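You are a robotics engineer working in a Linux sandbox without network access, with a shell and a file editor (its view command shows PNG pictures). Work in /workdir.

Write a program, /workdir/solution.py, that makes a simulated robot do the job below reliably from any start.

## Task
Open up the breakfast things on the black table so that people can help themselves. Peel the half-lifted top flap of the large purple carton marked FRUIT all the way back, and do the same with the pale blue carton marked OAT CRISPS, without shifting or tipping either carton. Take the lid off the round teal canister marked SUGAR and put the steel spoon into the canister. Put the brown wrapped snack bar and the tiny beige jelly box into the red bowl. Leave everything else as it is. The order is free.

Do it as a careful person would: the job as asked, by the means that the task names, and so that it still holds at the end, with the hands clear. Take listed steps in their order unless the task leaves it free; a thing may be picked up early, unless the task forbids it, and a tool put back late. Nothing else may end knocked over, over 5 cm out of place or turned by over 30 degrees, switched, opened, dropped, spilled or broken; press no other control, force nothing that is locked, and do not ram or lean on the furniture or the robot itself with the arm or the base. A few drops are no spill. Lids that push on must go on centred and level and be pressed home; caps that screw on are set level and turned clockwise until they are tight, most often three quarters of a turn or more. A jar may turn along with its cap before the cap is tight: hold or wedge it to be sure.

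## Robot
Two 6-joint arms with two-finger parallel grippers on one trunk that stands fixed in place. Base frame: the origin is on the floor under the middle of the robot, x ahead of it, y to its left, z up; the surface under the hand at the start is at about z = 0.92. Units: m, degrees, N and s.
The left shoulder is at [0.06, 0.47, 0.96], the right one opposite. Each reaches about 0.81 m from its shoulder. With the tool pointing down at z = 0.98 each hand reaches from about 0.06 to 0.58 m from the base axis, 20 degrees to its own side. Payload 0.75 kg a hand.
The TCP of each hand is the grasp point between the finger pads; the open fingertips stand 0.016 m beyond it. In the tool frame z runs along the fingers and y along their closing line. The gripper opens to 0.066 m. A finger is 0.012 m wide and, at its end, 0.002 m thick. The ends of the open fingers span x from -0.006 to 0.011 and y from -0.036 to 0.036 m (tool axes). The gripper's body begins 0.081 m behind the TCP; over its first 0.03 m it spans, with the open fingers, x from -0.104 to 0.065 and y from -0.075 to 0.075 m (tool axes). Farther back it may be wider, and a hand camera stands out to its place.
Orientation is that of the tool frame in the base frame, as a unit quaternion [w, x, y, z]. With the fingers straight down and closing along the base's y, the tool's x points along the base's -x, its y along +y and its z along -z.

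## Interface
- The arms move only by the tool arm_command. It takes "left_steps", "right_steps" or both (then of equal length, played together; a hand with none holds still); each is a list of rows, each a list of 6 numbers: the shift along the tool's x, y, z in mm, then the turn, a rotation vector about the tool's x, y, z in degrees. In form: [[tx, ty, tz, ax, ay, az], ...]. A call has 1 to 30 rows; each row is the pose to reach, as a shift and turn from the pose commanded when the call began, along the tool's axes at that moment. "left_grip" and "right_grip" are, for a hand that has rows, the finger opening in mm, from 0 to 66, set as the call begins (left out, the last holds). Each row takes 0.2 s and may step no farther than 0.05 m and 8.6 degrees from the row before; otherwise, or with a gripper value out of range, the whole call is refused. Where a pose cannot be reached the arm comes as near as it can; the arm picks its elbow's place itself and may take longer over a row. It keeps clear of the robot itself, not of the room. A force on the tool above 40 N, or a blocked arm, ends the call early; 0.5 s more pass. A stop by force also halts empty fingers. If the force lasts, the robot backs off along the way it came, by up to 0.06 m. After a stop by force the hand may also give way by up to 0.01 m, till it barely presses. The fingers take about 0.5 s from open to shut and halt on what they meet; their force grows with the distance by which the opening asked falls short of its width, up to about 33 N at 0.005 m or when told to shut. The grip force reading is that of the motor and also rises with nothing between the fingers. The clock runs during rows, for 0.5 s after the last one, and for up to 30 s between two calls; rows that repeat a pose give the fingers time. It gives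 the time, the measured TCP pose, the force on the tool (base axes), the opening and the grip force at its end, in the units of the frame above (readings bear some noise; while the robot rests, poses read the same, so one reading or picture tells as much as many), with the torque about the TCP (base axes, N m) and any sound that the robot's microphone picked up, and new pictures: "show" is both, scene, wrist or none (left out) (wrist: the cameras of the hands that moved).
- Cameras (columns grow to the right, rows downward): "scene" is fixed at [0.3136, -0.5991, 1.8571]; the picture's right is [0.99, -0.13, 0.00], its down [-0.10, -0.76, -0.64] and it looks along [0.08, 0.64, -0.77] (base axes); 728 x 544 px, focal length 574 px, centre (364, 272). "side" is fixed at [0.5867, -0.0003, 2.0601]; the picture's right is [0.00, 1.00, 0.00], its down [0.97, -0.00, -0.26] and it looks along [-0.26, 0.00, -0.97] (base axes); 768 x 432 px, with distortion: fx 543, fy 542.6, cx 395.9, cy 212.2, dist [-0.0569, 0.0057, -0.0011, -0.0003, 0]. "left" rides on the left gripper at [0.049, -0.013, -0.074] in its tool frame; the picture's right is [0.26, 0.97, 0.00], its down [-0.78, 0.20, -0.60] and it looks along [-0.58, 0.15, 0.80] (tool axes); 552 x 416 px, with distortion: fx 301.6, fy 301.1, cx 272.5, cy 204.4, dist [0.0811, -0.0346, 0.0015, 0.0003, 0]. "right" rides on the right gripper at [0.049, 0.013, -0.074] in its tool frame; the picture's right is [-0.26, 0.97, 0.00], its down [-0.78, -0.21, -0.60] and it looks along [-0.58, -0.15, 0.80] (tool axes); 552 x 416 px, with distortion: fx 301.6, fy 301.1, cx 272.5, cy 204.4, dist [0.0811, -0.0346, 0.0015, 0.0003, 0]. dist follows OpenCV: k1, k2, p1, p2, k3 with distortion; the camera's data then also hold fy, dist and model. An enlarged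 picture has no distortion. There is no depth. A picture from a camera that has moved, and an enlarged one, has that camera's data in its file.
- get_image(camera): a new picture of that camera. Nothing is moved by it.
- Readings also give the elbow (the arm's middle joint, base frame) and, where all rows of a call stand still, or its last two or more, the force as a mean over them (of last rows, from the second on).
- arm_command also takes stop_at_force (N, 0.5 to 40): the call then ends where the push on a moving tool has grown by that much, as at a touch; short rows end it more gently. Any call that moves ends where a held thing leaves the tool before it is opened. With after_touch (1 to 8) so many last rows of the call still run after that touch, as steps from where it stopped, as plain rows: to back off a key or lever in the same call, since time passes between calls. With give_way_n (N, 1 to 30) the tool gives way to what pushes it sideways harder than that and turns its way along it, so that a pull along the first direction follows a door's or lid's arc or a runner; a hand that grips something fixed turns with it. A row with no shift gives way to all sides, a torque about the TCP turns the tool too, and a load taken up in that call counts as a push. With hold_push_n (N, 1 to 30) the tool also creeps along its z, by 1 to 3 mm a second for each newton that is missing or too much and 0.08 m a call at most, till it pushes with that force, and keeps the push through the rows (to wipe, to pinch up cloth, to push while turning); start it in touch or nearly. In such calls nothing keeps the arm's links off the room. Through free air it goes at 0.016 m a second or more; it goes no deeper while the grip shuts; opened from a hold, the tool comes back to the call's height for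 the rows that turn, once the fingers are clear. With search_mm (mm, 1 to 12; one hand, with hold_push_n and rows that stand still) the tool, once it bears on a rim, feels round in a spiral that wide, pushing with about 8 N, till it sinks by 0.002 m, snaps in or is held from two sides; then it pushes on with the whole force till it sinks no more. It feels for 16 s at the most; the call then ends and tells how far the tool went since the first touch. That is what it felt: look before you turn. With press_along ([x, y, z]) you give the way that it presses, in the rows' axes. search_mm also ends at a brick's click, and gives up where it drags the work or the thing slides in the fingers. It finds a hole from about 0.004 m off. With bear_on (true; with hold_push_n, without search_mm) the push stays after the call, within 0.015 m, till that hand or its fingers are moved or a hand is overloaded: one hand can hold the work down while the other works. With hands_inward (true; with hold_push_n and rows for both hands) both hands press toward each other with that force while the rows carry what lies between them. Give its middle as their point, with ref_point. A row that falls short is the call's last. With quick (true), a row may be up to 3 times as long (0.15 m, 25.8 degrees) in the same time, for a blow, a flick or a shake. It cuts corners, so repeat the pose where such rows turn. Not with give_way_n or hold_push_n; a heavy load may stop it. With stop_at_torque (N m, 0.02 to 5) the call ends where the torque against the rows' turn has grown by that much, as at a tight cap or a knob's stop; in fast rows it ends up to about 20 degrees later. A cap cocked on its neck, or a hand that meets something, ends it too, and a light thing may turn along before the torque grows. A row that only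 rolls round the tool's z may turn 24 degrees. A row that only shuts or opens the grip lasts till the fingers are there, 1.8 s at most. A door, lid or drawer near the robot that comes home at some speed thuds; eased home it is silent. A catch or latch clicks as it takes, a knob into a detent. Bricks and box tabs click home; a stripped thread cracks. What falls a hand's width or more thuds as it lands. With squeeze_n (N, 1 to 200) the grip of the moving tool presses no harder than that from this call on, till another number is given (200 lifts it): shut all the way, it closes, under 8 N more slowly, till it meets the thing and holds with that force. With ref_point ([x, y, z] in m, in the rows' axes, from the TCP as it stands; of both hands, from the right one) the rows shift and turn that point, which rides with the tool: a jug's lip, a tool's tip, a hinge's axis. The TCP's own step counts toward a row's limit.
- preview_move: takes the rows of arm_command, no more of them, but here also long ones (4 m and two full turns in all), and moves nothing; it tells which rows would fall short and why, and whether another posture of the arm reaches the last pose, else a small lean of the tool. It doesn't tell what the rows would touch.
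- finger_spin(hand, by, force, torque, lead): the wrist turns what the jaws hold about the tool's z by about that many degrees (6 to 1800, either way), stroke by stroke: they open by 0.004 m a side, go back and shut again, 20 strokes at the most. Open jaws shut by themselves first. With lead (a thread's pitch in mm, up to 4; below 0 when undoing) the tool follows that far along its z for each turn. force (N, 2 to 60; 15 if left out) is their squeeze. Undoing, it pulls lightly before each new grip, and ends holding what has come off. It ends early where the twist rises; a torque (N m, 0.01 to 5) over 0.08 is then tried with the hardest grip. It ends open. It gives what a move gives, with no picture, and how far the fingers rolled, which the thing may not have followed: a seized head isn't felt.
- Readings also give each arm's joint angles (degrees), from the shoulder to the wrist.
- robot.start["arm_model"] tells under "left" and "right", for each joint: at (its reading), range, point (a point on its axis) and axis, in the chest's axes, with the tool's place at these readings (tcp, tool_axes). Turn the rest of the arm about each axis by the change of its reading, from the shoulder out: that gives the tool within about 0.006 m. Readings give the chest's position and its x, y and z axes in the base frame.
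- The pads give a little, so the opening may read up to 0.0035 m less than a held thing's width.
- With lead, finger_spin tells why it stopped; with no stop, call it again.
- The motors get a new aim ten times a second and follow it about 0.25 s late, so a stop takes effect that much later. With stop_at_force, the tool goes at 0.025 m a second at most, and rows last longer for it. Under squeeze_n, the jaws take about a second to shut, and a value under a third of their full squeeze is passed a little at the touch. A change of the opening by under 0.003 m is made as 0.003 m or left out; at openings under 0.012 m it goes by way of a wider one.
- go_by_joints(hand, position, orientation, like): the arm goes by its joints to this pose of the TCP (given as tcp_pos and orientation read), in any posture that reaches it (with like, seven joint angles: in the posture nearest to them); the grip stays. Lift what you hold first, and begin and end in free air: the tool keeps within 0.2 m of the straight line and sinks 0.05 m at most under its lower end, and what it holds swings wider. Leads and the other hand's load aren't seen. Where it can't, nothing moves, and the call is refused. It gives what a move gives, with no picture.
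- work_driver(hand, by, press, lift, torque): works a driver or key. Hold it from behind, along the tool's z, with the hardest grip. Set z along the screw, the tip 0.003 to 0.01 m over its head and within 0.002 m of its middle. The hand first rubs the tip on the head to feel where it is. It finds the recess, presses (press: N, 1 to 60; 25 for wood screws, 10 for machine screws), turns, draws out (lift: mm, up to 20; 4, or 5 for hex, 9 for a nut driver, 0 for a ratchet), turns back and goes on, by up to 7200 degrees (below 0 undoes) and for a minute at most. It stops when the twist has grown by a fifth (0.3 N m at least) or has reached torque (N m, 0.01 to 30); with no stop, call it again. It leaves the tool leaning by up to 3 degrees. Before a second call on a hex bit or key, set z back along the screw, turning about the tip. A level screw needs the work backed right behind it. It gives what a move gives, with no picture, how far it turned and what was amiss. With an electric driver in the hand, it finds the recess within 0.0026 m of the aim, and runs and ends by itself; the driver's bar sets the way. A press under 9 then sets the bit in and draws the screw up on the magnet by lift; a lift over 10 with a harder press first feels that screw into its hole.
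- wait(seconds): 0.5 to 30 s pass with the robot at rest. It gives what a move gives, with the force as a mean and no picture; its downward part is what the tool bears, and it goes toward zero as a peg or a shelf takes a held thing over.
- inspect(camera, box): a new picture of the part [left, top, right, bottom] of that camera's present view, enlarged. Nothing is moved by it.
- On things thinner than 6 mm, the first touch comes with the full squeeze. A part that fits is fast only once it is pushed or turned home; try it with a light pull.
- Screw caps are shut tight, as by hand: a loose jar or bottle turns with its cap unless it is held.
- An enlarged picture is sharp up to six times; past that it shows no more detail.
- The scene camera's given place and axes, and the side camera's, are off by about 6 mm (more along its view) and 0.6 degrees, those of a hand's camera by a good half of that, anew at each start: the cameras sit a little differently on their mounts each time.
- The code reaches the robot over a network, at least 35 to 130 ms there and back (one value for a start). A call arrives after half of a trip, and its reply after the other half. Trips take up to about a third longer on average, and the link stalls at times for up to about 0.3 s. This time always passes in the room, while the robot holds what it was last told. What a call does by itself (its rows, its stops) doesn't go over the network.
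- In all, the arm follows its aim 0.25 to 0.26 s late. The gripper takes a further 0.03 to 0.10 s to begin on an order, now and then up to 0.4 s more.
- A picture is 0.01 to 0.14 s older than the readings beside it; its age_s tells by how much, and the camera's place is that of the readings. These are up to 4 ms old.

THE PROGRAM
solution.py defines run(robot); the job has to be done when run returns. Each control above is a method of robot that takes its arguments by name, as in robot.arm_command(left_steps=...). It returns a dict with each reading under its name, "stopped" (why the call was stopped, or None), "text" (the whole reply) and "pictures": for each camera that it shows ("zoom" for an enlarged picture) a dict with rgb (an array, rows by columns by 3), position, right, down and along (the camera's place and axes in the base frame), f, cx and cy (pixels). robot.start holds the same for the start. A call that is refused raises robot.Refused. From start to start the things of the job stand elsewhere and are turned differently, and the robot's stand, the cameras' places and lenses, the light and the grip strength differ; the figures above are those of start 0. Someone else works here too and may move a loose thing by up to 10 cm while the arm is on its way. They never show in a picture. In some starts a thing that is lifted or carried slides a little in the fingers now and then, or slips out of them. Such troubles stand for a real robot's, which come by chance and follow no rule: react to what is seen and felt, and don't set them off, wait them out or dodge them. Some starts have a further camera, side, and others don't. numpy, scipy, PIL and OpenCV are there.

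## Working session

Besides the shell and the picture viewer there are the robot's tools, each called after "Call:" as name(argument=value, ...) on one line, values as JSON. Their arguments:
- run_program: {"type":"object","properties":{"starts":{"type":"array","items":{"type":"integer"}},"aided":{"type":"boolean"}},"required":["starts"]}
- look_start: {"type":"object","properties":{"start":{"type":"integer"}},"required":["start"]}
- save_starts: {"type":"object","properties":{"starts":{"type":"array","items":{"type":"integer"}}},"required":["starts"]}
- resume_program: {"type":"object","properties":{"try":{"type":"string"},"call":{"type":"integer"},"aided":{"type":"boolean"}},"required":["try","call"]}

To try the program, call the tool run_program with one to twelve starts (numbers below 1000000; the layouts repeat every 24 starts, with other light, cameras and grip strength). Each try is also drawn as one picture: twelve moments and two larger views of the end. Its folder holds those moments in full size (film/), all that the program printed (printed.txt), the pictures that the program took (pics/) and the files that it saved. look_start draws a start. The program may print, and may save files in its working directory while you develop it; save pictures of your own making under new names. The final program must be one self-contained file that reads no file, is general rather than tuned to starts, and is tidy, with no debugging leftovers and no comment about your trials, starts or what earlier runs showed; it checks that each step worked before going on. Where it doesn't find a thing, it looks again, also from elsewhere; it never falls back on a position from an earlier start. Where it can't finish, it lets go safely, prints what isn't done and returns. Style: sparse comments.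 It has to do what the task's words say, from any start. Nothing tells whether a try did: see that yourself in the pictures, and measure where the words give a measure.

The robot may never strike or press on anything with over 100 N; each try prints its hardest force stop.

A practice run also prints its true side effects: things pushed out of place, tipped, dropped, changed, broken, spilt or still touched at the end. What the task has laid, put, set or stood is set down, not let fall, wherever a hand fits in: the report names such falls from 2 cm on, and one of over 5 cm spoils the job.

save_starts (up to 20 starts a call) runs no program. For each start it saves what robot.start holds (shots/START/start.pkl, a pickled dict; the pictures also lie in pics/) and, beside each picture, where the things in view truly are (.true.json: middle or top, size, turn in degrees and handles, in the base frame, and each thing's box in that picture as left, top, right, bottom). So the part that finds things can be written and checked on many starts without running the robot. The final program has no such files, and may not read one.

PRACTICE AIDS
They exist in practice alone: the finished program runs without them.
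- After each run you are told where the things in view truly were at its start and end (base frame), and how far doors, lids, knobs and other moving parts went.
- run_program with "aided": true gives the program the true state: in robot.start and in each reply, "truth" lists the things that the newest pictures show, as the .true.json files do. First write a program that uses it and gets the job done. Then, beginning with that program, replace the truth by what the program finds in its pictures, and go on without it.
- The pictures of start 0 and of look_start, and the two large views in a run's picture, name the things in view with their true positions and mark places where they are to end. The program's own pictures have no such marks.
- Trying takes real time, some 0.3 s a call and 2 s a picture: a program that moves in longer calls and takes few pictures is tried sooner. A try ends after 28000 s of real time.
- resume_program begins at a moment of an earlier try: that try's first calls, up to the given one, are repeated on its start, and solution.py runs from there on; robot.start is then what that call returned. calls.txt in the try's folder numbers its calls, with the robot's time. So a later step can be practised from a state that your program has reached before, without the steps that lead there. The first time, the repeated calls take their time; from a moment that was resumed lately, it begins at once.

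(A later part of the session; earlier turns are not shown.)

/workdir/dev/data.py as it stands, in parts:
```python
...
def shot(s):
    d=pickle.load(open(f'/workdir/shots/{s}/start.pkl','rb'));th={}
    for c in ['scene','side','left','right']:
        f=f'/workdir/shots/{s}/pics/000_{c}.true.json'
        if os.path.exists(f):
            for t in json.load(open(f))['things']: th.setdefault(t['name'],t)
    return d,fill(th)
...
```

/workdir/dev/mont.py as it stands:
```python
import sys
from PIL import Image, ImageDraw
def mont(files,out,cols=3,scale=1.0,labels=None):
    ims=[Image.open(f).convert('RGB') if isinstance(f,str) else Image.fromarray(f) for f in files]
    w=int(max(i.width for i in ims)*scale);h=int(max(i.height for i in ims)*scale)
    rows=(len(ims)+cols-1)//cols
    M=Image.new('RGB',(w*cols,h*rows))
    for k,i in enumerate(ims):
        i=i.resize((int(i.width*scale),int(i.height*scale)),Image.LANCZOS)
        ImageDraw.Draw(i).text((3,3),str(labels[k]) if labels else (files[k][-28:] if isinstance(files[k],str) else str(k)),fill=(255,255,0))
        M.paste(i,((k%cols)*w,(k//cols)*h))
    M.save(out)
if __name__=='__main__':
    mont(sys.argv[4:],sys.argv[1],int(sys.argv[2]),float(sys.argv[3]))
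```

```bash
cd /workdir; cat src/g_world.py src/h_plan.py src/i_job.py
```

```text
# ---------------------------------------------------------------- what is where

LANDMARKS = ('bowl', 'canister', 'fruit')
GOOD_FIT = {'bowl': 0.55, 'canister': 0.5, 'fruit': 0.35, 'oat': 0.4, 'lid': 0.5, 'bar': 0.35, 'jelly': 0.55, 'spoon': 0.55}


class World:
    """Estimates the places of the things and the errors of all cameras together, as one Kalman filter."""

    def __init__(self, robot):
        self.robot, self.things, self.aligned = robot, {}, set()
        self.arms = {name: Arm(robot, name, self.things) for name in ('left', 'right')}
        self.fixed = [name for name in robot.start['pictures'] if name in ('scene', 'side')]
        self.cameras = {**self.arms, **{name: FixedCamera(name) for name in self.fixed}}
        self.models = {name: Thing(name, UP * TABLE, size=SIZES.get(name, ())) for name in COLOUR}
        spreads = {**{name: camera.spread for name, camera in self.cameras.items()}, **{name: np.ones(4) for name in COLOUR}}
        self.cov = np.diag(np.concatenate(list(spreads.values())) ** 2)
        ends = np.cumsum([len(spread) for spread in spreads.values()])
        self.pending = np.zeros(len(self.cov))
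        self.index = {name: np.arange(end - len(spread), end) for (name, spread), end in zip(spreads.items(), ends)}

    def put(self, thing, spread=0.03):
        """Enter a thing at a new and still uncertain place."""
        k = self.index[thing.name]
        self.things[thing.name] = thing
        self.cov[k], self.cov[:, k], self.pending[k] = 0, 0, 0
        self.cov[k, k] = np.array([spread, spread, 0.03 if thing.name in CARTONS else 0.3, 0.03]) ** 2

    def snap(self, name):
        camera = self.cameras[name]
        view = View(self.robot.get_image(camera=name)['pictures'][name])
        view.camera, view.reading = camera, camera.reading(view)
        view.origin, view.axes = camera.place(view.reading, camera.error)
        for arm in self.arms.values():
            if arm is camera:
                view.opening, view.load = arm.opening, arm.load
            else:
                centres, radii = arm.balls(arm.joints)
                view.hide_balls(centres, radii + 0.012)
        return view

    def prepare(self, view):
        camera = view.camera
        view.origin, view.axes = camera.place(view.reading, camera.error)
        if camera.name in self.arms:
            pos, axes = forward(camera.base(), view.reading + camera.error[:6])[:2]
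            load = [] if view.load is None else [(view.load, 0.008)]
            for points, grow in [(finger(view.opening, side), 0.0015) for side in (-1, 1)] + load:
                view.hidden |= view.region(points @ axes.T + pos, grow)
        view.classify()

    def hidden(self, view, thing, everything=False):
        """The pixels of a view in which other things stand before this one, or anywhere."""
        foot = np.array([[*view.origin[:2], TABLE + 0.01]])
        return np.any([view.hidden] + [view.silhouette(other, 0.004) for name, other in self.things.items()
                                       if name != thing.name and (everything or other.gap(foot) < thing.gap(foot))], axis=0)

    def search(self, thing, views, everything=False):
        return Search(thing, views, [self.hidden(view, thing, everything) for view in views])

    def align(self, views):
        """First bearings for cameras that may still be some degrees off."""
        sightings = []
        for name in LANDMARKS:
            model = self.things.get(name, self.models[name])
            fits = [(view, Search(model, [view], [view.hidden]).anywhere()) for view in views]
            fits = [(view, fit) for view, fit in fits if merit(fit) > GOOD_FIT[name] and fit.seen > 0.45]
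            if fits:
                middle = np.median([fit.pos for _, fit in fits], axis=0)
                if name not in self.things:
                    self.put(min((fit for _, fit in fits), key=lambda fit: norm(fit.pos - middle)))
                sightings += [(view, fit) for view, fit in fits if norm(fit.pos - self.things[name].pos) < 0.08]
        self.adjust(views, sightings)
        self.aligned |= {view.camera.name for view, _ in sightings}

    def locate(self, name, views):
        """Whether the views show the thing, at its last place or at a new one."""
        known, need = self.things.get(name), GOOD_FIT[name]
        if known:
            search = self.search(known, views)
            still = search.judge([*known.pos[:2], known.yaw])
            if still.seen < 0.2:
                return False
            fit = search.nearby()
            if fit.quality > max(need, still.quality + 0.15) and fit.seen > 0.45:
                self.put(fit)
                return True
            if still.quality > need:
                return True
        model = known or self.models[name]
        sizes = [model.size]
        if name == 'jelly':
            sizes = [SIZES[name], tuple(np.take(SIZES[name], [0, 2, 1]))]
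        fits = [self.search(replace(model, size=size), views, True).anywhere() if name not in LANDMARKS
                else Search(model, views, [view.hidden for view in views]).anywhere() for size in sizes]
        fit = max(fits, key=lambda fit: merit(fit) + 0.08 * (fit.size == sizes[0]))
        if merit(fit) > need + 0.05 and fit.seen > 0.45:
            self.put(fit)
            return True
        return False

    def study(self, views, names):
        """Update the estimate from these views; returns the names of the things that they show."""
        for view in views:
            self.prepare(view)
            k = self.index[view.camera.name]
            self.cov[k, k] += view.camera.drift ** 2
        if any(view.camera.name not in self.aligned for view in views):
            self.align(views)
        found = [name for name in COLOUR if name in names and self.locate(name, views)]
        sightings = []
        for name in found:
            thing, k = self.things[name], self.index[name]
            self.cov[k, k] += np.array([0.001, 0.001, 0.005, 0.005]) ** 2
            marks = self.search(thing, views).marks(thing)
            sightings += [(view, thing) for view, (quality, share) in zip(views, marks) if share > 0.15 and quality > 0.2]
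        self.cov, self.pending = self.adjust(views, sightings), 0 * self.pending
        return found

    def adjust(self, views, sightings):
        """Move cameras and things until the outlines lie on the edges in the views. Returns the new covariance."""
        prior = np.linalg.inv(self.cov)
        masks = [self.hidden(view, thing) for view, thing in sightings]
        for turn_number, reach in enumerate((10, 10, 7, 5, 3, 2, 2)):
            normal, pull = prior.copy(), -prior @ self.pending
            for (view, first), hidden in zip(sightings, masks):
                k = np.r_[self.index[view.camera.name], self.index[first.name]]
                slopes, misses = self.edge_terms(view, first if turn_number == 0 else None, first.name, hidden, reach)
                normal[np.ix_(k, k)] += slopes.T @ slopes
                pull[k] += slopes.T @ misses
            step = np.linalg.solve(normal, pull)
            self.pending += step
            for name, camera in self.cameras.items():
                camera.error = camera.error + step[self.index[name]]
            for name, thing in self.things.items():
                self.things[name] = thing.shifted(step[self.index[name]])
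        for view in views:
            view.origin, view.axes = view.camera.place(view.reading, view.camera.error)
        return np.linalg.inv(normal)

    def edge_terms(self, view, guess, name, hidden, reach):
        """Weighted distances from one outline to its edges, and their slopes over the camera's and the thing's values."""
        camera, thing = view.camera, self.things[name]
        view.origin, view.axes = camera.place(view.reading, camera.error)
        guess = guess or thing
        mix, normals = view.contour(guess, hidden)
        if len(mix) < 8:
            return np.zeros((0, len(camera.error) + 4)), np.zeros(0)
        eye, moved = guess.local(view.origin), copy(view)

        def across(change, base=thing):
            moved.origin, moved.axes = camera.place(view.reading, camera.error + change[:-4])
            each = base.shifted(change[-4:])
            return (moved.project(mix @ each.world(np.vstack(each.shells() + each.details(eye)))) * normals).sum(1)

        steps = np.eye(len(camera.error) + 4) * 1e-5
        corners = guess.world(np.vstack(guess.shells() + guess.details(eye)))
        offsets, found = view.edges(view.project(mix @ corners), normals, reach)
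        now = across(0 * steps[0])
        slopes = np.transpose([across(step) - now for step in steps]) / 1e-5
        misses = across(0 * steps[0], guess) + offsets - now
        noise = np.hypot(0.6, 0.0007 / view.pixel_size(thing.pos)) * max(1, len(mix) / 25) ** 0.5
        weight = found / noise / np.hypot(1, offsets / (reach / 3.5))
        return slopes * weight[:, None], misses * weight


# ---------------------------------------------------------------- plans

def flap_tip(arm):
    """The end of the lower finger while the open hand lies on its side."""
    return np.array([TIP_X, -arm.side * (WIDE / 2 + 0.0013), TIP_Z])


def flap_line(carton):
    """The way of a fingertip, as x and z from the hinge: in under the flap, up over the hinge and down behind it."""
    width = carton.size[0]
    angles = np.r_[np.arange(80, 160, 10), 159, 166] * DEG
    radii = np.interp(angles, angles[[0, -1]], [width - 0.011, width - 0.015])
    arc = np.c_[-radii * np.cos(angles), radii * np.sin(angles)]
    if carton.flap > 115 * DEG:
        return np.vstack([arc[1] + [-0.14, 0.02], arc[1] + [-0.06, 0.01], arc[1:]])
    height = max(0.009, width * np.sin(min(carton.flap, 70 * DEG)) - 0.024)
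    return np.vstack([[(-width - 0.09, height + 0.01), (-width - 0.025, height), (0.019 - width, height),
                       (0.021 - width, height + 0.008)], arc])


def flap_poses(arm, carton, style):
    y, azimuth, steep = style
    x, z = flap_line(carton).T
    tips = carton.world(np.c_[x + carton.size[0] / 2, np.full(len(x), y), z + carton.size[2]])
    frames = [pointing(azimuth, pitch * DEG, arm.side * np.pi / 2) for pitch in np.interp(x, [-0.02, 0.03], [26, steep])]
    return [(tip - axes @ flap_tip(arm), axes) for tip, axes in zip(tips, frames)]


def flap_style(arm, carton):
    """Where along the flap the finger works, from which side, and how steeply at the end."""
    planner = copy(arm)
    planner.things = {**arm.things, carton.name: replace(carton, flap=FLAP_OPEN)}
    options = [(3 * y + 0.15 * share, (y * arm.side, arm.bearing(carton.pos) * share, steep))
               for y, share, steep in product((0.02, 0.04, 0.055), (0, 0.35, 0.7, 1), (38, 34, 30, 26))]
    style, _ = cheapest(options, lambda style: squeeze_cost(
        planner.room(flap_poses(arm, carton, style), hand_balls(WIDE), (carton.name,)), 0.003, 0.02))
    if style is None:
        raise Setback(f'the flap of the {carton.name} carton is out of reach')
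    return style


@dataclass
class Hold:
    """A way to take a thing: TCP and tool axes in its frame, the axes once the jaws have squared it up, and its width."""
    point: np.ndarray
    axes: np.ndarray
    squared: np.ndarray
    width: float

    def poses(self, thing):
        """The pose above the thing and the pose at it."""
        pos, axes = thing.world(self.point), rot(2, thing.yaw) @ self.axes
        return (pos + (UP - axes[:, 2]) * 0.036, axes), (pos, axes)

    def placed(self, pos, axes):
        return pos + axes @ self.point, axes @ self.squared

    def load(self, thing):
        points = np.vstack(thing.shells())
        return (points[::len(points) // 40 + 1] - self.point) @ self.squared

    @property
    def opening(self):
        return min(WIDE, self.width + 0.028)


def holds(thing):
    """Ways to take a thing, each with a cost."""
    ways, tilts, skews = [(0, 0, 0.0)], np.arange(-55, 56, 11), [(0, 0)]
    if thing.name == 'lid':
        spot, floor = (0, 0, 0.039), 0.028
        ways = [(angle, 0.021, 0) for angle in range(0, 180, 20)]
        tilts = np.arange(-44, 45, 11)
    elif thing.name == 'spoon':
        spot, floor = (-0.05, 0, 0.0055), 0
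        ways, tilts, skews = [(0, 0.01, 0)], np.arange(-35, 1, 7), [(0, 0), (-12, 0), (12, 0), (0, -6), (0, 6)]
    else:
        length, width, height = thing.size
        spot, floor = (0, 0, max(height - 0.014, height / 2)), 0.002
        ways = [(0, width, 0.6 * (width > 0.04))] + [(90, length, 0.6)] * (length < 0.06)
        skews = list(product((0, -13, 13, -26, 26), (0, -10, 10, -20, 20)))
    options = []
    for (angle, width, cost), flip, tilt, (twist, lean) in product(ways, (0, np.pi), tilts, skews):
        squared = rot(2, angle * DEG) @ rot(1, np.pi + tilt * DEG) @ rot(2, flip)
        axes = rot(2, twist * DEG) @ squared @ rot(0, lean * DEG)
        point = spot - axes[:, 2] * (TIP_Z - min(0.011, spot[2]))
        corners = np.vstack([finger(width, side, [0]) for side in (-1, 1)]) @ axes.T + point
        point[2] += max(0, floor - corners[:, 2].min())
        if thing.size:
            width = max(width, np.ptp(block(*thing.size) @ axes[:, 1])) if thing.name == 'jelly' else width
        if width < WIDE - 0.008:
            liked = -21 if thing.name == 'spoon' else 0
            options.append((cost + ((tilt - liked) / 55) ** 2 + abs(twist) / 40 + abs(lean) / 20, Hold(point, axes, squared, width)))
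    return options


def bowl_floor(bowl, points):
    """Height of the bowl's inside under each point."""
    radius, height = PROFILES['bowl'][:-1].T
    return bowl.pos[2] + np.interp(norm((points - bowl.pos)[:, :2]) + 0.002, radius, np.maximum(height + 0.003, 0.007))


def rests_in_bowl(thing, bowl, other):
    """Places for a thing in the bowl: in the middle, or beside what is there. Each is a cost and a way down."""
    if other:
        yaws = other.yaw + np.arange(4) * np.pi / 2
        spots = [(yaw, other.world([0, side * (other.size[1] / 2 + 0.003 + abs(block(*thing.size) @ rot(2, yaw - other.yaw)[1]).max()), 0]))
                 for yaw in yaws for side in (-1, 1)]
    else:
        spots = [(yaw, bowl.pos) for yaw in np.arange(0, 360, 15) * DEG]
    options = []
    for yaw, pos in spots:
        points = replace(thing, pos=pos * [1, 1, 0], yaw=yaw).outline()
        pos = np.r_[pos[:2], (bowl_floor(bowl, points) - points[:, 2]).max()]
        options.append((15 * norm((pos - bowl.pos)[:2]), [(pos + UP * 0.06, rot(2, yaw)), (pos, rot(2, yaw))]))
    return options


def rests_in_canister(canister):
    """Ways for the spoon to go in upright and to end leaning, with its tip on the floor."""
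    options, tip = [], np.array([SIZES['spoon'][0] / 2, 0, 0.012])
    for spin, side, lean in product(np.arange(0, 360, 15), (0, -45, 45, -90, 90, 180), (26, 18)):
        upright, away = rot(2, spin * DEG) @ rot(1, np.pi / 2), rot(2, (spin + 180 + side) * DEG)
        tips = canister.pos + UP * 0.165, canister.pos + UP * 0.009 - away[:, 0] * 0.021
        frames = [turn(away[:, 1] * angle * DEG) @ upright for angle in (4, lean)]
        options.append((abs(side) / 400 + (26 - lean) / 50, [(point - axes @ tip, axes) for point, axes in zip(tips, frames)]))
    return options


def best_rest(arm, thing, hold, rests, touch):
    """The tool's poses above and at the best of the rests, and its cost."""
    load, hand = hold.load(thing), hand_balls(hold.width + 0.01)
    load = np.c_[load, np.zeros(len(load))]
    options = []
    for cost, way in rests:
        poses = [hold.placed(*pose) for pose in way]
        path = [arm.solve(*pose) for pose in poses]
        if all(q is not None for q in path):
            options.append((cost + 0.08 * abs(path[1][3]) + 0.03 * abs(path[1][5]) + 0.2 * norm(path[1] - path[0]), poses))

    def extra(poses):
        path = [arm.solve(*pose) for pose in poses_between(*poses, 3)]
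        return squeeze_cost(min(arm.clearance(path, hand, touch[1:]), arm.clearance(path, load, touch) + 0.005), 0.002, 0.015)
    return cheapest(options, extra)


def best_hold(arm, thing, rests, touch):
    """The best hold for taking a thing to one of the rests."""
    planner = copy(arm)
    planner.things = {name: other for name, other in arm.things.items() if name != thing.name}
    options = []
    for cost, hold in holds(thing):
        path = [arm.solve(*pose) for pose in hold.poses(thing)]
        if all(q is not None for q in path):
            options.append((cost + 0.08 * abs(path[1][3]) + 0.04 * abs(path[1][5]) + 0.2 * norm(path[1] - path[0]), hold))
    least, own = min(cost for cost, _ in rests), ('table', 'canister' if thing.pos[2] > TABLE + 0.1 else thing.name)

    def extra(hold):
        cost = squeeze_cost(arm.room(poses_between(*hold.poses(thing), 2), hand_balls(hold.opening), own), 0.003, 0.02)
        return cost if cost == np.inf else cost + best_rest(planner, thing, hold, rests, touch)[1] - least
    hold, _ = cheapest(options, extra)
    if hold is None:
        raise Setback(f'no way to take the {thing.name}')
    return hold


# ---------------------------------------------------------------- the job

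SURVEY = [(0.21, 0.28, 1.22, -35, 80, 0), (0.32, 0.41, 1.24, -35, 70, 60), (0.36, 0.36, 1.23, 10, 75, 100)]
FINGERTIP = np.array([TIP_X + 0.0048, 0, TIP_Z])


class Job:
    def __init__(self, robot):
        self.world = World(robot)
        self.things, self.arms = self.world.things, self.world.arms

    def look(self, arm, *names):
        missing = set(names) - set(self.world.study([self.world.snap(arm.name)], names))
        if missing:
            raise Setback(f'{" and ".join(missing)} not in view')

    def survey(self, names):
        views = [self.world.snap(name) for name in self.world.fixed]
        for arm in self.arms.values():
            for x, y, z, azimuth, pitch, roll in SURVEY:
                axes = pointing(azimuth * arm.side * DEG, pitch * DEG, roll * arm.side * DEG)
                arm.travel(arm.solve(np.array([x, y * arm.side, z]), axes), grip=WIDE)
                views.append(self.world.snap(arm.name))
            arm.find_lens(views[-len(SURVEY):])
            arm.travel(arm.home + arm.error[:6])
        return self.world.study(views, names)

    def face_carton(self, arm, name):
        carton = self.things[name]
        width, length, height = carton.size
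        points = carton.world(block(2 * width, length, 0.12) + UP * (height - 0.07))
        bearing = arm.bearing(carton.pos)
        choices = [(pointing(bearing * share, pitch * DEG), 0.1 * share + abs(pitch - 45) / 200)
                   for share in (0, 0.5, 1) for pitch in (35, 45, 55)]
        arm.travel(arm.vantage(points, choices, CARTONS), grip=WIDE)

    def flap_path(self, arm, carton):
        """Poses that take the shut fingertips under the flap, over the hinge and down behind it."""
        width, length, height = carton.size
        first = np.clip(carton.flap - 25 * DEG, 15 * DEG, 100 * DEG)
        angles = np.r_[first, first, np.arange(first + 30 * DEG, 145 * DEG, 27 * DEG), 152 * DEG, 166 * DEG]
        radii = np.r_[0.075, 0.04, 0.04 - 0.003 * np.sin(angles[2:])]
        x, z = width / 2 - radii * np.cos(angles), height + radii * np.sin(angles)
        z[0] -= 0.007 * np.cos(first)
        body = replace(carton, flap=1.4 * np.pi)
        hand, found = hand_balls(0), []
        for y, share, low, steep in product((0, 0.03, 0.055), (0, 0.35, 0.7, 1), (30, 24), (50, 43, 37, 32, 27, 22)):
            tips = carton.world(np.c_[x, np.full(len(x), y * arm.side), z])
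            pitches = np.interp(angles, [50 * DEG, 150 * DEG], [low, steep]) * DEG
            frames = [pointing(arm.bearing(tips[-1]) * share, pitch) for pitch in pitches]
            poses = [(tip - axes @ FINGERTIP, axes) for tip, axes in zip(tips, frames)]
            path = [arm.solve(*pose) for pose in poses]
            gap = arm.clearance(path, hand, (carton.name,))
            if gap > 0:
                balls = [arm.balls(q, hand[hand[:, 3] > 0]) for q in path]
                gap = min(gap, *((body.gap(centres) - sizes).min() for centres, sizes in balls))
                found.append((min(gap, 0.022) - 0.08 * y - 0.004 * share - 0.0002 * (30 - low), poses))
        if not found:
            raise Setback(f'the flap of the {carton.name} carton is out of reach')
        return max(found, key=lambda each: each[0])[1]

    def open_flap(self, arm, name):
        self.face_carton(arm, name)
        self.look(arm, name)
        outside, inside, *arc, last = self.flap_path(arm, self.things[name])
        arm.travel(arm.solve(outside[0] - outside[1][:, 2] * 0.03, outside[1]), grip=0)
        arm.reach(*outside, within=0.002)
        arm.reach(*inside, within=0.003)
        for pose in arc:
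            arm.reach(*pose, within=0.006)
        arm.reach(*last)
        arm.reach(last[0] + UP * 0.05 - last[1][:, 2] * 0.02, last[1], within=0.03)
        self.things[name].flap = FLAP_OPEN
        self.face_carton(arm, name)
        self.look(arm, name)
```

```bash
cd /workdir; cat dev/rec.py dev/dry.py dev/t_plan.py dev/build.py dev/replay.py dev/t_survey.py dev/t_map.py
```

```text
import pickle,time,copy as _cp
class Rec:
    """dev wrapper: logs calls, truth, and World state before each study"""
    def __init__(s,robot):
        s._r=robot;s.start=robot.start;s.Refused=robot.Refused;s.f=open('dev.txt','w');s.truth={};s.n=0;s.take(robot.start)
    def take(s,r):
        for t in r.get('truth') or []: s.truth[t['name']]=t
    def say(s,*a): print(*a,file=s.f,flush=True)
    def __getattr__(s,m):
        def call(**kw):
            r=getattr(s._r,m)(**kw);s.n+=1;s.take(r);s.last=r
            with open('calls.pkl','ab') as f: pickle.dump((m,kw,{k:v for k,v in r.items() if k not in('pictures',)}),f)
            if m=='get_image': s.pic=r['pictures'][kw['camera']];s.say('#%d pic %s'%(s.n,kw['camera']))
            elif m=='arm_command':
                h='left' if 'left_steps' in kw else 'right'
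                s.say('#%d t%.0f %s rows%d end%s grip%s -> tcp%s F%s op%.4f gf%.0f %s %s'%(s.n,r['time_s'],h[0],len(kw[h+'_steps']),np.round(kw[h+'_steps'][-1],1).tolist(),kw.get(h+'_grip'),np.round(r[h+'_tcp_pos'],4).tolist(),np.round(r[h+'_force']).tolist(),r[h+'_opening'],r[h+'_grasp_force'],r['stopped'] or '',[l for l in r['text'].split('\n') if 'sound' in l or 'heard' in l] or ''))
            return r
        return call
TN={'fruit':'pastry box flap','oat':'oat cereal box flap','canister':'canister','bowl':'bowl','bar':'snack bar','jelly':'jelly box','spoon':'spoon','lid':'lid'}
def _err(R,W,names):
    out=[]
    for n in names:
        t=W.things.get(n);T=R.truth.get(TN[n])
        if t is None or T is None: out.append(n+'?');continue
        if n in CARTONS:
            c=np.array(T['pivot'])-[t.size[0]/2,0,0];out.append('%s %d,%d/%.0f fl%.0f(%.0f) piv%s'%(n,*np.round((t.pos-c)[:2]*1000),t.yaw/DEG,t.flap/DEG,T['now'],T['pivot']))
        else: out.append('%s %d,%d/%.0f'%(n,*np.round((t.pos[:2]-T['centre'][:2])*1000),wrap(t.yaw/DEG-T['yaw'],360 if n=='spoon' else 180) if t.size else 0))
    return ' | '.join(out)
def _hook():
    snap0,study0,sb0=World.snap,World.study,Setback.__init__
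    def snap(W,name):
        v=snap0(W,name);v.raw=(name,{**W.robot.pic},{h:(a.read,a.opening,a.load) for h,a in W.arms.items()});return v
    def study(W,views,names,*a,**k):
        R=W.robot
        state=dict(things={n:vars(t) for n,t in W.things.items()},cov=W.cov,pending=W.pending,aligned=W.aligned,err={n:c.error for n,c in W.cameras.items()},lens={n:c.lens_error for n,c in W.arms.items()})
        pickle.dump((state,[v.raw for v in views],list(names),R.truth),open('study_%03d.pkl'%R.n,'wb'))
        t0=time.process_time();f=study0(W,views,names,*a,**k)
        R.say('  study%d %s found %s :: %s cpu%.1f'%(R.n,list(names),f,_err(R,W,[n for n in COLOUR if n in names]),time.process_time()-t0));return f
    World.snap,World.study=snap,study
_hook()
def dev(robot):
    R=Rec(robot);pickle.dump(robot.start,open('start.pkl','wb'));return R
"""kinematic stand-in: python3 dev/dry.py LAYOUT... runs solution.py with perception stubbed by the truth"""
import sys,os,runpy,tempfile,time,types;sys.path.insert(0,'/workdir/dev')
import numpy as np
from data import shot
from scipy.spatial.transform import Rotation
class Dry:
    class Refused(Exception): pass
    def __init__(s,st,G):
        s.start=st;s.G=G;s.r={k:v for k,v in st.items()};s.n=0;s.rows=0;s.pics=0;s.width=lambda h,g:g
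    def get_image(s,camera): s.pics+=1;return dict(pictures={camera:s.start['pictures'][camera]})
    def arm_command(s,**kw):
        s.n+=1;r=dict(s.r,stopped=None,text='')
        for h in('left','right'):
            if h+'_steps' not in kw: continue
            rows=np.array(kw[h+'_steps']);assert 1<=len(rows)<=30,len(rows);s.rows+=len(rows)
            P=np.vstack([[0,0,0],rows[:,:3]]);Q=Rotation.from_rotvec(np.vstack([[0,0,0],rows[:,3:]]),degrees=True)
            assert np.linalg.norm(np.diff(P,axis=0),axis=1).max()<=50 and np.degrees((Q[:-1].inv()*Q[1:]).magnitude()).max()<=8.6,'row too long'
            w,*v=r[h+'_orientation'];R=Rotation.from_quat([*v,w]);r[h+'_tcp_pos']=r[h+'_tcp_pos']+R.apply(P[-1])/1000
            q=(R*Q[-1]).as_quat();r[h+'_orientation']=[q[3],*q[:3]]
            if h+'_grip' in kw: r[h+'_opening']=s.width(h,kw[h+'_grip']/1000)
        s.r=r;return r
def load(s,path='/workdir/solution.py'):
    m=types.ModuleType('sol_');sys.modules['sol_']=m;exec(compile(open(path).read(),path,'exec'),m.__dict__);G=m.__dict__
    import wv
    st,th=shot(s);T={n:G['Thing'](**vars(t)) for n,t in wv.true_things(th).items()}
    def study(W,views,names,*a,**k):
        for n in names:
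            if n not in W.things and n in T: W.put(T[n])
        return [n for n in names if n in W.things]
    G['World'].study=study;G['Arm'].find_lens=lambda *a:None
    return G,Dry(st,G),T
if __name__=='__main__':
    os.chdir(tempfile.mkdtemp())
    for s in map(int,sys.argv[1:]):
        G,R,T=load(s);t0=time.time();G['run'](R);print('layout',s,'calls',R.n,'rows',R.rows,'pics',R.pics,'t%.0f'%(time.time()-t0))
from t_survey import *
st=shot(0)[0]
def desc(ax): z=ax[:,2];return 'az%d p%d'%(np.arctan2(z[1],z[0])/DEG,np.round(-np.arcsin(z[2])/DEG))
def one(s):
    r=Fake();r.start=st;J=Job(r);J.things.update(true_things(shot(s)[1]));out=str(s);Th=J.things;L,R=J.arms.values()
    for a,n in ((L,'fruit'),(R,'oat')):
        try:
            sty=flap_style(a,Th[n]);P=flap_poses(a,Th[n],sty);Th[n].flap=FLAP_OPEN
            if 'f' in sys.argv[1]: out+=' |%s y%d az%d p%d g%d'%(n[:3],sty[0]*1000,sty[1]/DEG,sty[2],1000*a.room(P,None,(n,)))
        except Setback as e: out+=' |'+str(e)
    for a,n in ((L,'spoon'),(R,'bar'),(R,'jelly')):
        t0=time.time();Th['canister'].covered=False;t=Th[n]
        rests,touch=(rests_in_canister(Th['canister']),('canister',)) if n=='spoon' else (rests_in_bowl(t,Th['bowl'],Th['bar'] if n=='jelly' else None),('bowl','bar'))
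        try:
            h=best_hold(a,t,rests,touch);P=h.poses(t);g=a.room(P,hand_balls(h.opening),('table',n));del Th[n]
            Q,c=best_rest(a,t,h,rests,touch);ax=Q[1][1]@h.squared.T
            if n=='bar': Th[n]=replace(t,pos=Q[1][0]-ax@h.point,yaw=np.arctan2(ax[1,0],ax[0,0]))
            if n[0] in sys.argv[1]: out+=' |%s %s r%d sk%d w%d g%d > %s r%d g%d t%.0f'%(n[:3],desc(P[1][1]),a.solve(*P[1])[5]/DEG,norm(turn_vector(h.axes@h.squared.T))/DEG,h.width*1000,g*1000,desc(Q[1][1]),a.solve(*Q[1])[5]/DEG,1000*a.room(Q,hand_balls(h.width+.01),touch[1:]),time.time()-t0)
        except Setback as e: out+=' |'+str(e)
    return out
if __name__=='__main__':
    from multiprocessing import Pool
    for o in Pool(2).map(one,[int(a) for a in sys.argv[2:]] or range(24)): print(o)
import glob,sys
src=''.join(open(f).read() for f in sorted(glob.glob('/workdir/src/*.py')))
open('/workdir/dev/sol.py','w').write(src)
if len(sys.argv)>1:
    open('/workdir/solution.py','w').write(src+''.join('\n'+open(f).read() for f in sys.argv[1:] if f!='final'))
from wv import *
import glob
class Fake:
    def get_image(s,camera): return dict(pictures={camera:s.pic})
def rdir(s): return sorted(glob.glob(f'/workdir/runs/*_start{s}'))[-1]
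def studies(s): return sorted(int(f[-7:-4]) for f in glob.glob(rdir(s)+'/study_*.pkl'))
def restore(s,n):
    d=rdir(s);r=Fake();r.start=pickle.load(open(d+'/start.pkl','rb'));J=Job(r);W=J.world
    st,raws,names,truth=pickle.load(open(d+'/study_%03d.pkl'%n,'rb'))
    W.things.update({k:Thing(**{a:b for a,b in v.items() if a in Thing.__dataclass_fields__}) for k,v in st['things'].items()});W.cov,W.pending,W.aligned=st['cov'],st['pending'],st['aligned']
    for k,c in W.cameras.items(): c.error=st['err'][k]
    for k,a in W.arms.items(): a.lens_error=st['lens'][k]
    views=[]
    for name,pic,arms in raws:
        r.pic=pic
        for h,(rd,op,ld) in arms.items(): W.arms[h].read,W.arms[h].opening,W.arms[h].load=rd,op,ld
        views.append(W.snap(name))
    return J,views,names,truth
if __name__=='__main__':
    ims=[];lab=[]
    for a in sys.argv[3:]:
        s,ns=a.split(':') if ':' in a else (a,None)
        for n in ([int(x) for x in ns.split(',')] if ns else studies(s)[1:]):
            J,views,names,truth=restore(s,n);f=J.world.study(views,names)
            for v in views: ims.append(show(v,[J.things[k] for k in names if k in J.things]));lab.append(f'{s}:{n} {f}')
    mont(ims,'view/m.png',int(sys.argv[1]),float(sys.argv[2]),lab)
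from wv import *
import time,glob
class Fake:
    def get_image(s,camera): return dict(pictures={camera:s.pic})
def load(s):
    st,L=pickle.load(open(glob.glob(f'/workdir/runs/008_start{s}/log.pkl')[0],'rb'))
    r=Fake();r.start=st;W=World(r);views=[]
    for n,pic,arms,_ in L:
        r.pic=pic
        for h,(rd,op) in arms.items(): W.arms[h].read,W.arms[h].opening=rd,op
        views.append(W.snap(n))
    for h,a in W.arms.items(): a.find_lens([v for v in views if v.camera is a])
    return W,views,true_things(shot(s%24)[1])
S=[25, 27, 28, 30, 32, 34, 36, 39, 41, 43, 45, 46]
def one(s):
    W,views,T=load(s);t0=time.time()
    f=W.study(views,COLOUR.keys()-{'lid'})
    mont([show(v,W.things.values()) for v in views],f'view/s{s}.png',3,.75)
    return '%d%s %s t%.1f'%(s,'s'*('side' in W.fixed),errs(W,T),time.time()-t0)
if __name__=='__main__':
    from multiprocessing import Pool
    cv2.setNumThreads(1)
    for o in Pool(2).map(one,[int(a) for a in sys.argv[1:]] or S): print(o)
from t_survey import *
ims=[]
for s in [int(a) for a in sys.argv[1:]]:
    W,views,T=load(s);W.study(views,COLOUR.keys()-{'lid'})
    cell=.002
    y,x=np.meshgrid(np.arange(.7,-.05,-cell),np.arange(.8,.15,-cell));P=np.stack([x,y,np.full_like(x,TABLE)],-1)
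    for v in views[:5]:
        hid=np.any([v.hidden]+[v.silhouette(t,.004) for t in W.things.values()],0)
        px=v.project(P);im=v.sample(v.balanced,px)*100
        ok=(v.sample(hid,px,1)<.1)&(v.depth(P)>.02)
        im[~ok]=(0,0,90);ims.append(np.uint8(np.clip(im,0,255)))
mont(ims,'view/m.png',5,.9)
```

View /workdir/start0/pics/000_scene.png

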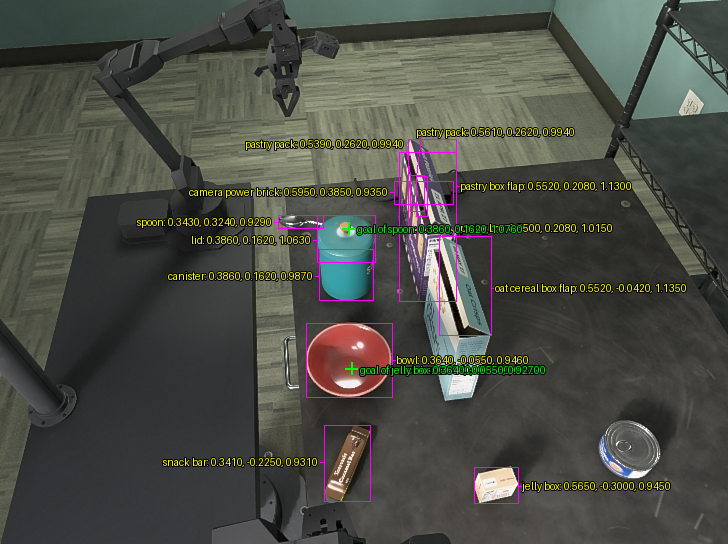

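```bash
cd /workdir; cat dev/wv.py dev/data.py dev/e8.py; python3 - <<'E'
import sys;sys.path.insert(0,'dev')
from data import shot
import json
st,th=shot(0)
for t in (th.values() if isinstance(th,dict) else th): print(json.dumps(t)[:400])
E
```

```text
import sys,pickle; sys.path.insert(0,'dev')
from sol import *
from data import *
from mont import mont
np.set_printoptions(precision=2,suppress=True,linewidth=160)
TN={'fruit':'pastry box','oat':'oat cereal box','canister':'canister','bowl':'bowl','bar':'snack bar','jelly':'jelly box','spoon':'spoon'}
def true_things(th):
    out={}
    for n,tn in TN.items():
        if tn not in th: continue
        T=th[tn];yaw=T['yaw']*DEG if n in('bar','jelly','spoon') else 0
        out[n]=Thing(n,np.array([*T['centre'][:2],TABLE]),yaw,SIZES.get(n,()))
    return out
def log(s,run='007'):
    L=pickle.load(open(f'/workdir/runs/{run}_start{s}/log.pkl','rb'));th=shot(s%24)[1]
    return L[0][1],L[1:],true_things(th)
def rpose(r,h):
    w,*v=r[h+'_orientation'];return np.array(r[h+'_tcp_pos']),Rotation.from_quat([*v,w]).as_matrix()
def show(v,things):
    im=np.uint8(v.rgb).copy();im[v.hidden]=im[v.hidden]//2+np.uint8([0,0,60])
    for t in things:
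        for p in t.shells()+t.details(t.local(v.origin)):
            if v.depth(t.world(p)).min()>.02: cv2.polylines(im,[v.hull(t.world(p))],True,(0,255,0),1,shift=4)
    return im
def errs(W,T):
    out=[]
    for n,t in W.things.items():
        if n in T:
            dy=wrap((t.yaw-T[n].yaw)/DEG,360 if n=='spoon' else 180) if n not in('bowl','canister') else 0
            out.append('%s %d,%d/%d'%(n[:3],*np.round((t.pos-T[n].pos)[:2]*1000),round(dy)))
    return ' | '.join(out)
import pickle, json, os, numpy as np
def shot(s):
    d=pickle.load(open(f'/workdir/shots/{s}/start.pkl','rb'));th={}
    for c in ['scene','side','left','right']:
        f=f'/workdir/shots/{s}/pics/000_{c}.true.json'
        if os.path.exists(f):
            for t in json.load(open(f))['things']: th.setdefault(t['name'],t)
    return d,fill(th)
def fill(th):
    for n,f,dx,sz in(('pastry box','pastry box flap',.0265,[.235,.053,.191]),('oat cereal box','oat cereal box flap',.0245,[.186,.049,.198])):
        if n not in th and f in th:
            p=th[f]['pivot'];th[n]=dict(name=n,centre=[p[0]-dx,p[1],.92+sz[2]/2],size=sz,yaw=-90)
    if 'lid' not in th and 'canister' in th:
        c=th['canister']['centre'];th['lid']=dict(name='lid',centre=[c[0],c[1],1.063],size=[.112,.112,.044],foot_top_z=[1.041,1.085],yaw=0)
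    return th
def run(robot):
    R=dev(robot);J=Job(R);a=J.arms['right']
    rng=np.random.default_rng(0)
    for pos,ax in ((np.array([.58,-.17,1.2]),pointing(.4,30*DEG,np.pi/2)),(np.array([.3,-.35,1.12]),pointing(.4,85*DEG,.3))):
        a.swing(a.solve(pos,ax))
        def step(v):
            p,A=a.pose;a.line(p+np.array(v)/1000)
        for v,n in (([0,0,-2],10),([0,0,2],10),([0,0,-1],12),([0,0,1],4),([0,0,-4],4),([0,0,0],2),([2,0,0],6),([-2,0,0],6),([0,2,0],5),([0,-2,0],5)):
            for _ in range(n): step(v)
        for k in range(8):
            g=pos+rng.uniform(-.02,.02,3)
            for _ in range(4): a.line(g,ax)
{"name": "pastry box flap", "centre": [0.552, 0.208, 1.13], "handles": [[0.536, 0.208, 1.144]], "moves": "turns", "axis": [0.0, 1.0, 0.0], "pivot": [0.577, 0.208, 1.111], "now": 39.6, "shut_open": [0.0, 170.0], "box": [408, 139, 456, 232]}
{"name": "oat cereal box flap", "centre": [0.552, -0.042, 1.135], "handles": [[0.538, -0.042, 1.149]], "moves": "turns", "axis": [0.0, 1.0, 0.0], "pivot": [0.574, -0.042, 1.118], "now": 39.8, "shut_open": [0.0, 170.0], "box": [439, 236, 491, 335]}
{"name": "canister", "centre": [0.386, 0.162, 0.987], "size": [0.106, 0.106, 0.135], "yaw": 76.0, "tilt": 0, "foot_top_z": [0.92, 1.055], "box": [319, 249, 373, 300]}
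{"name": "spoon", "centre": [0.343, 0.324, 0.929], "size": [0.189, 0.039, 0.018], "yaw": 164.0, "tilt": 0, "foot_top_z": [0.92, 0.938], "handles": [[0.368, 0.317, 0.928]], "box": [278, 215, 323, 228]}
{"name": "snack bar", "centre": [0.341, -0.225, 0.931], "size": [0.125, 0.034, 0.021], "yaw": 60.0, "tilt": 0, "foot_top_z": [0.92, 0.941], "box": [324, 425, 370, 501]}
{"name": "bowl", "centre": [0.364, -0.055, 0.946], "size": [0.148, 0.144, 0.051], "yaw": 172.0, "tilt": 0, "foot_top_z": [0.92, 0.971], "box": [306, 323, 392, 397]}
{"name": "jelly box", "centre": [0.565, -0.3, 0.945], "size": [0.054, 0.029, 0.05], "yaw": -176.0, "tilt": 0, "foot_top_z": [0.92, 0.97], "box": [474, 467, 518, 503]}
{"name": "lid", "centre": [0.386, 0.162, 1.063], "size": [0.112, 0.112, 0.044], "yaw": 76.0, "tilt": 0, "foot_top_z": [1.041, 1.085], "handles": [[0.386, 0.162, 1.08]], "box": [317, 215, 375, 262]}
{"name": "sponge", "centre": [0.57, -0.495, 0.936], "corners": [[0.603, -0.538, 0.923], [0.597, -0.448, 0.923], [0.537, -0.452, 0.923], [0.543, -0.542, 0.937]], "top_z": 0.952}
{"name": "pastry pack", "centre": [0.539, 0.262, 0.994], "size": [0.1, 0.02, 0.14], "yaw": -90.0, "tilt": 0, "foot_top_z": [0.924, 1.064], "box": [410, 175, 424, 211]}
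{"name": "raisin box", "centre": [0.347, -0.788, 0.987], "size": [0.098, 0.036, 0.135], "yaw": 0.0, "tilt": 0, "foot_top_z": [0.92, 1.055]}
{"name": "camera power brick", "centre": [0.595, 0.385, 0.935], "size": [0.05, 0.118, 0.03], "yaw": -90.0, "tilt": 0, "foot_top_z": [0.92, 0.95], "box": [394, 181, 453, 204]}
{"name": "pastry box", "centre": [0.55, 0.208, 1.015], "size": [0.235, 0.053, 0.191], "yaw": -90.0, "tilt": 0, "foot_top_z": [0.92, 1.111], "box": [399, 152, 456, 301]}
{"name": "shortbread box", "centre": [0.583, -0.675, 0.957], "size": [0.15, 0.045, 0.075], "yaw": -87.0, "tilt": 0, "foot_top_z": [0.92, 0.995]}
{"name": "can of soup", "centre": [0.478, -0.79, 0.975], "size": [0.075, 0.075, 0.11], "yaw": -70.0, "tilt": 0, "foot_top_z": [0.92, 1.03]}
{"name": "oat cereal box", "centre": [0.5495, -0.042, 1.0190000000000001], "size": [0.186, 0.049, 0.198], "yaw": -90}
```

```bash
cd /workdir; python3 dev/build.py; OMP_NUM_THREADS=1 python3 dev/t_map.py 27 45 34; python3 - <<'E'
import sys;sys.path.insert(0,'dev')
from data import shot
for s in range(24):
    st,th=shot(s)
    f=lambda n:'%s(%.2f,%.2f%s)'%(n[:3],*th[n]['centre'][:2],'/%d'%th[n]['yaw'] if n in('spoon','jelly box','snack bar') else '') if n in th else n[:3]+'?'
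    print(s,*[f(n) for n in ('canister','spoon','pastry box','oat cereal box','bowl','snack bar','jelly box','camera power brick')])
E
```

```text
0 can(0.39,0.16) spo(0.34,0.32/164) pas(0.55,0.21) oat(0.55,-0.04) bow(0.36,-0.06) sna(0.34,-0.23/60) jel(0.56,-0.30/-176) cam(0.59,0.39)
1 can(0.36,0.15) spo(0.36,0.39/-130) pas(0.55,0.22) oat(0.55,-0.03) bow(0.36,-0.01) sna(0.37,-0.17/-13) jel(0.43,-0.29/28) cam(0.59,0.48)
2 can(0.43,0.15) spo(0.44,0.36/-91) pas(0.55,0.21) oat(0.55,-0.04) bow(0.38,-0.01) sna(0.34,-0.19/74) jel(0.57,-0.30/17) cam(0.59,0.48)
3 can(0.42,0.15) spo(0.40,0.29/4) pas(0.55,0.19) oat(0.55,-0.06) bow(0.38,-0.05) sna(0.31,-0.20/-140) jel(0.61,-0.25/79) cam(0.59,0.39)
4 can(0.37,0.13) spo(0.35,0.26/11) pas(0.55,0.20) oat(0.55,-0.05) bow(0.43,-0.07) sna(0.29,-0.18/99) jel(0.38,-0.25/-80) cam(0.59,0.39)
5 can(0.43,0.03) spo(0.41,0.19/-171) pas(0.55,0.05) oat(0.55,-0.20) bow(0.41,-0.20) sna(0.37,-0.32/-177) jel(0.39,-0.40/47) cam(0.59,0.48)
6 can(0.39,0.06) spo(0.40,0.24/-5) pas(0.60,0.11) oat(0.60,-0.14) bow(0.43,-0.12) sna(0.42,-0.39/-94) jel(0.42,-0.27/13) cam(0.65,0.48)
7 can(0.35,0.02) spo(0.42,0.13/0) pas(0.59,0.08) oat(0.58,-0.17) bow(0.46,-0.16) sna(0.34,-0.36/74) jel(0.46,-0.39/-2) cam(0.59,0.39)
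8 can(0.43,0.00) spo(0.35,0.14/-179) pas(0.55,0.06) oat(0.55,-0.19) bow(0.35,-0.18) sna(0.38,-0.30/0) jel(0.41,-0.39/82) cam(0.59,0.48)
9 can(0.36,0.10) spo(0.41,0.30/143) pas(0.55,0.17) oat(0.55,-0.08) bow(0.41,-0.10) sna(0.36,-0.25/-155) jel(0.47,-0.33/109) cam(0.59,0.58)
10 can(0.36,0.04) spo(0.34,0.28/158) pas(0.55,0.10) oat(0.55,-0.15) bow(0.36,-0.14) sna(0.38,-0.34/-118) jel(0.60,-0.31/-18) cam(0.59,0.48)
11 can(0.43,0.02) spo(0.41,0.17/24) pas(0.60,0.11) oat(0.60,-0.14) bow(0.42,-0.14) sna(0.42,-0.29/-169) jel(0.53,-0.35/-5) cam(0.65,0.34)
12 can(0.37,0.06) spo(0.38,0.32/-115) pas(0.57,0.13) oat(0.57,-0.12) bow(0.38,-0.10) sna(0.38,-0.26/-106) jel(0.49,-0.30/-10) cam(0.65,0.43)
13 can(0.33,0.09) spo(0.39,0.25/86) pas(0.55,0.13) oat(0.55,-0.12) bow(0.39,-0.09) sna(0.34,-0.22/15) jel(0.45,-0.26/-94) cam(0.59,0.39)
14 can(0.42,0.03) spo(0.46,0.19/-40) pas(0.60,0.10) oat(0.60,-0.15) bow(0.44,-0.12) sna(0.44,-0.28/100) jel(0.51,-0.36/65) cam(0.65,0.34)
15 can(0.33,0.10) spo(0.41,0.29/-170) pas(0.55,0.14) oat(0.55,-0.11) bow(0.39,-0.05) sna(0.35,-0.21/-158) jel(0.35,-0.29/61) cam(0.59,0.48)
16 can(0.45,0.06) spo(0.34,0.25/140) pas(0.55,0.12) oat(0.55,-0.14) bow(0.37,-0.10) sna(0.45,-0.32/-2) jel(0.48,-0.38/67) cam(0.59,0.39)
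17 can(0.45,0.08) spo(0.40,0.25/39) pas(0.57,0.13) oat(0.57,-0.12) bow(0.41,-0.09) sna(0.37,-0.25/160) jel(0.59,-0.27/-64) cam(0.65,0.43)
18 can(0.42,0.09) spo(0.35,0.27/-1) pas(0.55,0.16) oat(0.55,-0.09) bow(0.33,-0.10) sna(0.36,-0.23/161) jel(0.55,-0.31/104) cam(0.59,0.39)
19 can(0.37,0.07) spo(0.45,0.33/162) pas(0.55,0.14) oat(0.55,-0.11) bow(0.39,-0.08) sna(0.42,-0.32/-159) jel(0.46,-0.20/-119) cam(0.59,0.58)
20 can(0.37,0.05) spo(0.31,0.24/63) pas(0.55,0.12) oat(0.55,-0.13) bow(0.41,-0.13) sna(0.41,-0.34/-76) jel(0.62,-0.27/-72) cam(0.59,0.48)
21 can(0.39,0.08) spo(0.40,0.25/153) pas(0.60,0.15) oat(0.60,-0.10) bow(0.45,-0.09) sna(0.40,-0.32/137) jel(0.67,-0.20/8) cam(0.65,0.34)
22 can(0.44,0.11) spo(0.41,0.27/46) pas(0.55,0.18) oat(0.55,-0.07) bow(0.43,-0.06) sna(0.40,-0.30/38) jel(0.50,-0.23/-80) cam(0.59,0.39)
23 can(0.39,0.04) spo(0.37,0.17/23) pas(0.55,0.10) oat(0.55,-0.15) bow(0.35,-0.13) sna(0.31,-0.38/89) jel(0.59,-0.31/173) cam(0.59,0.28)
```

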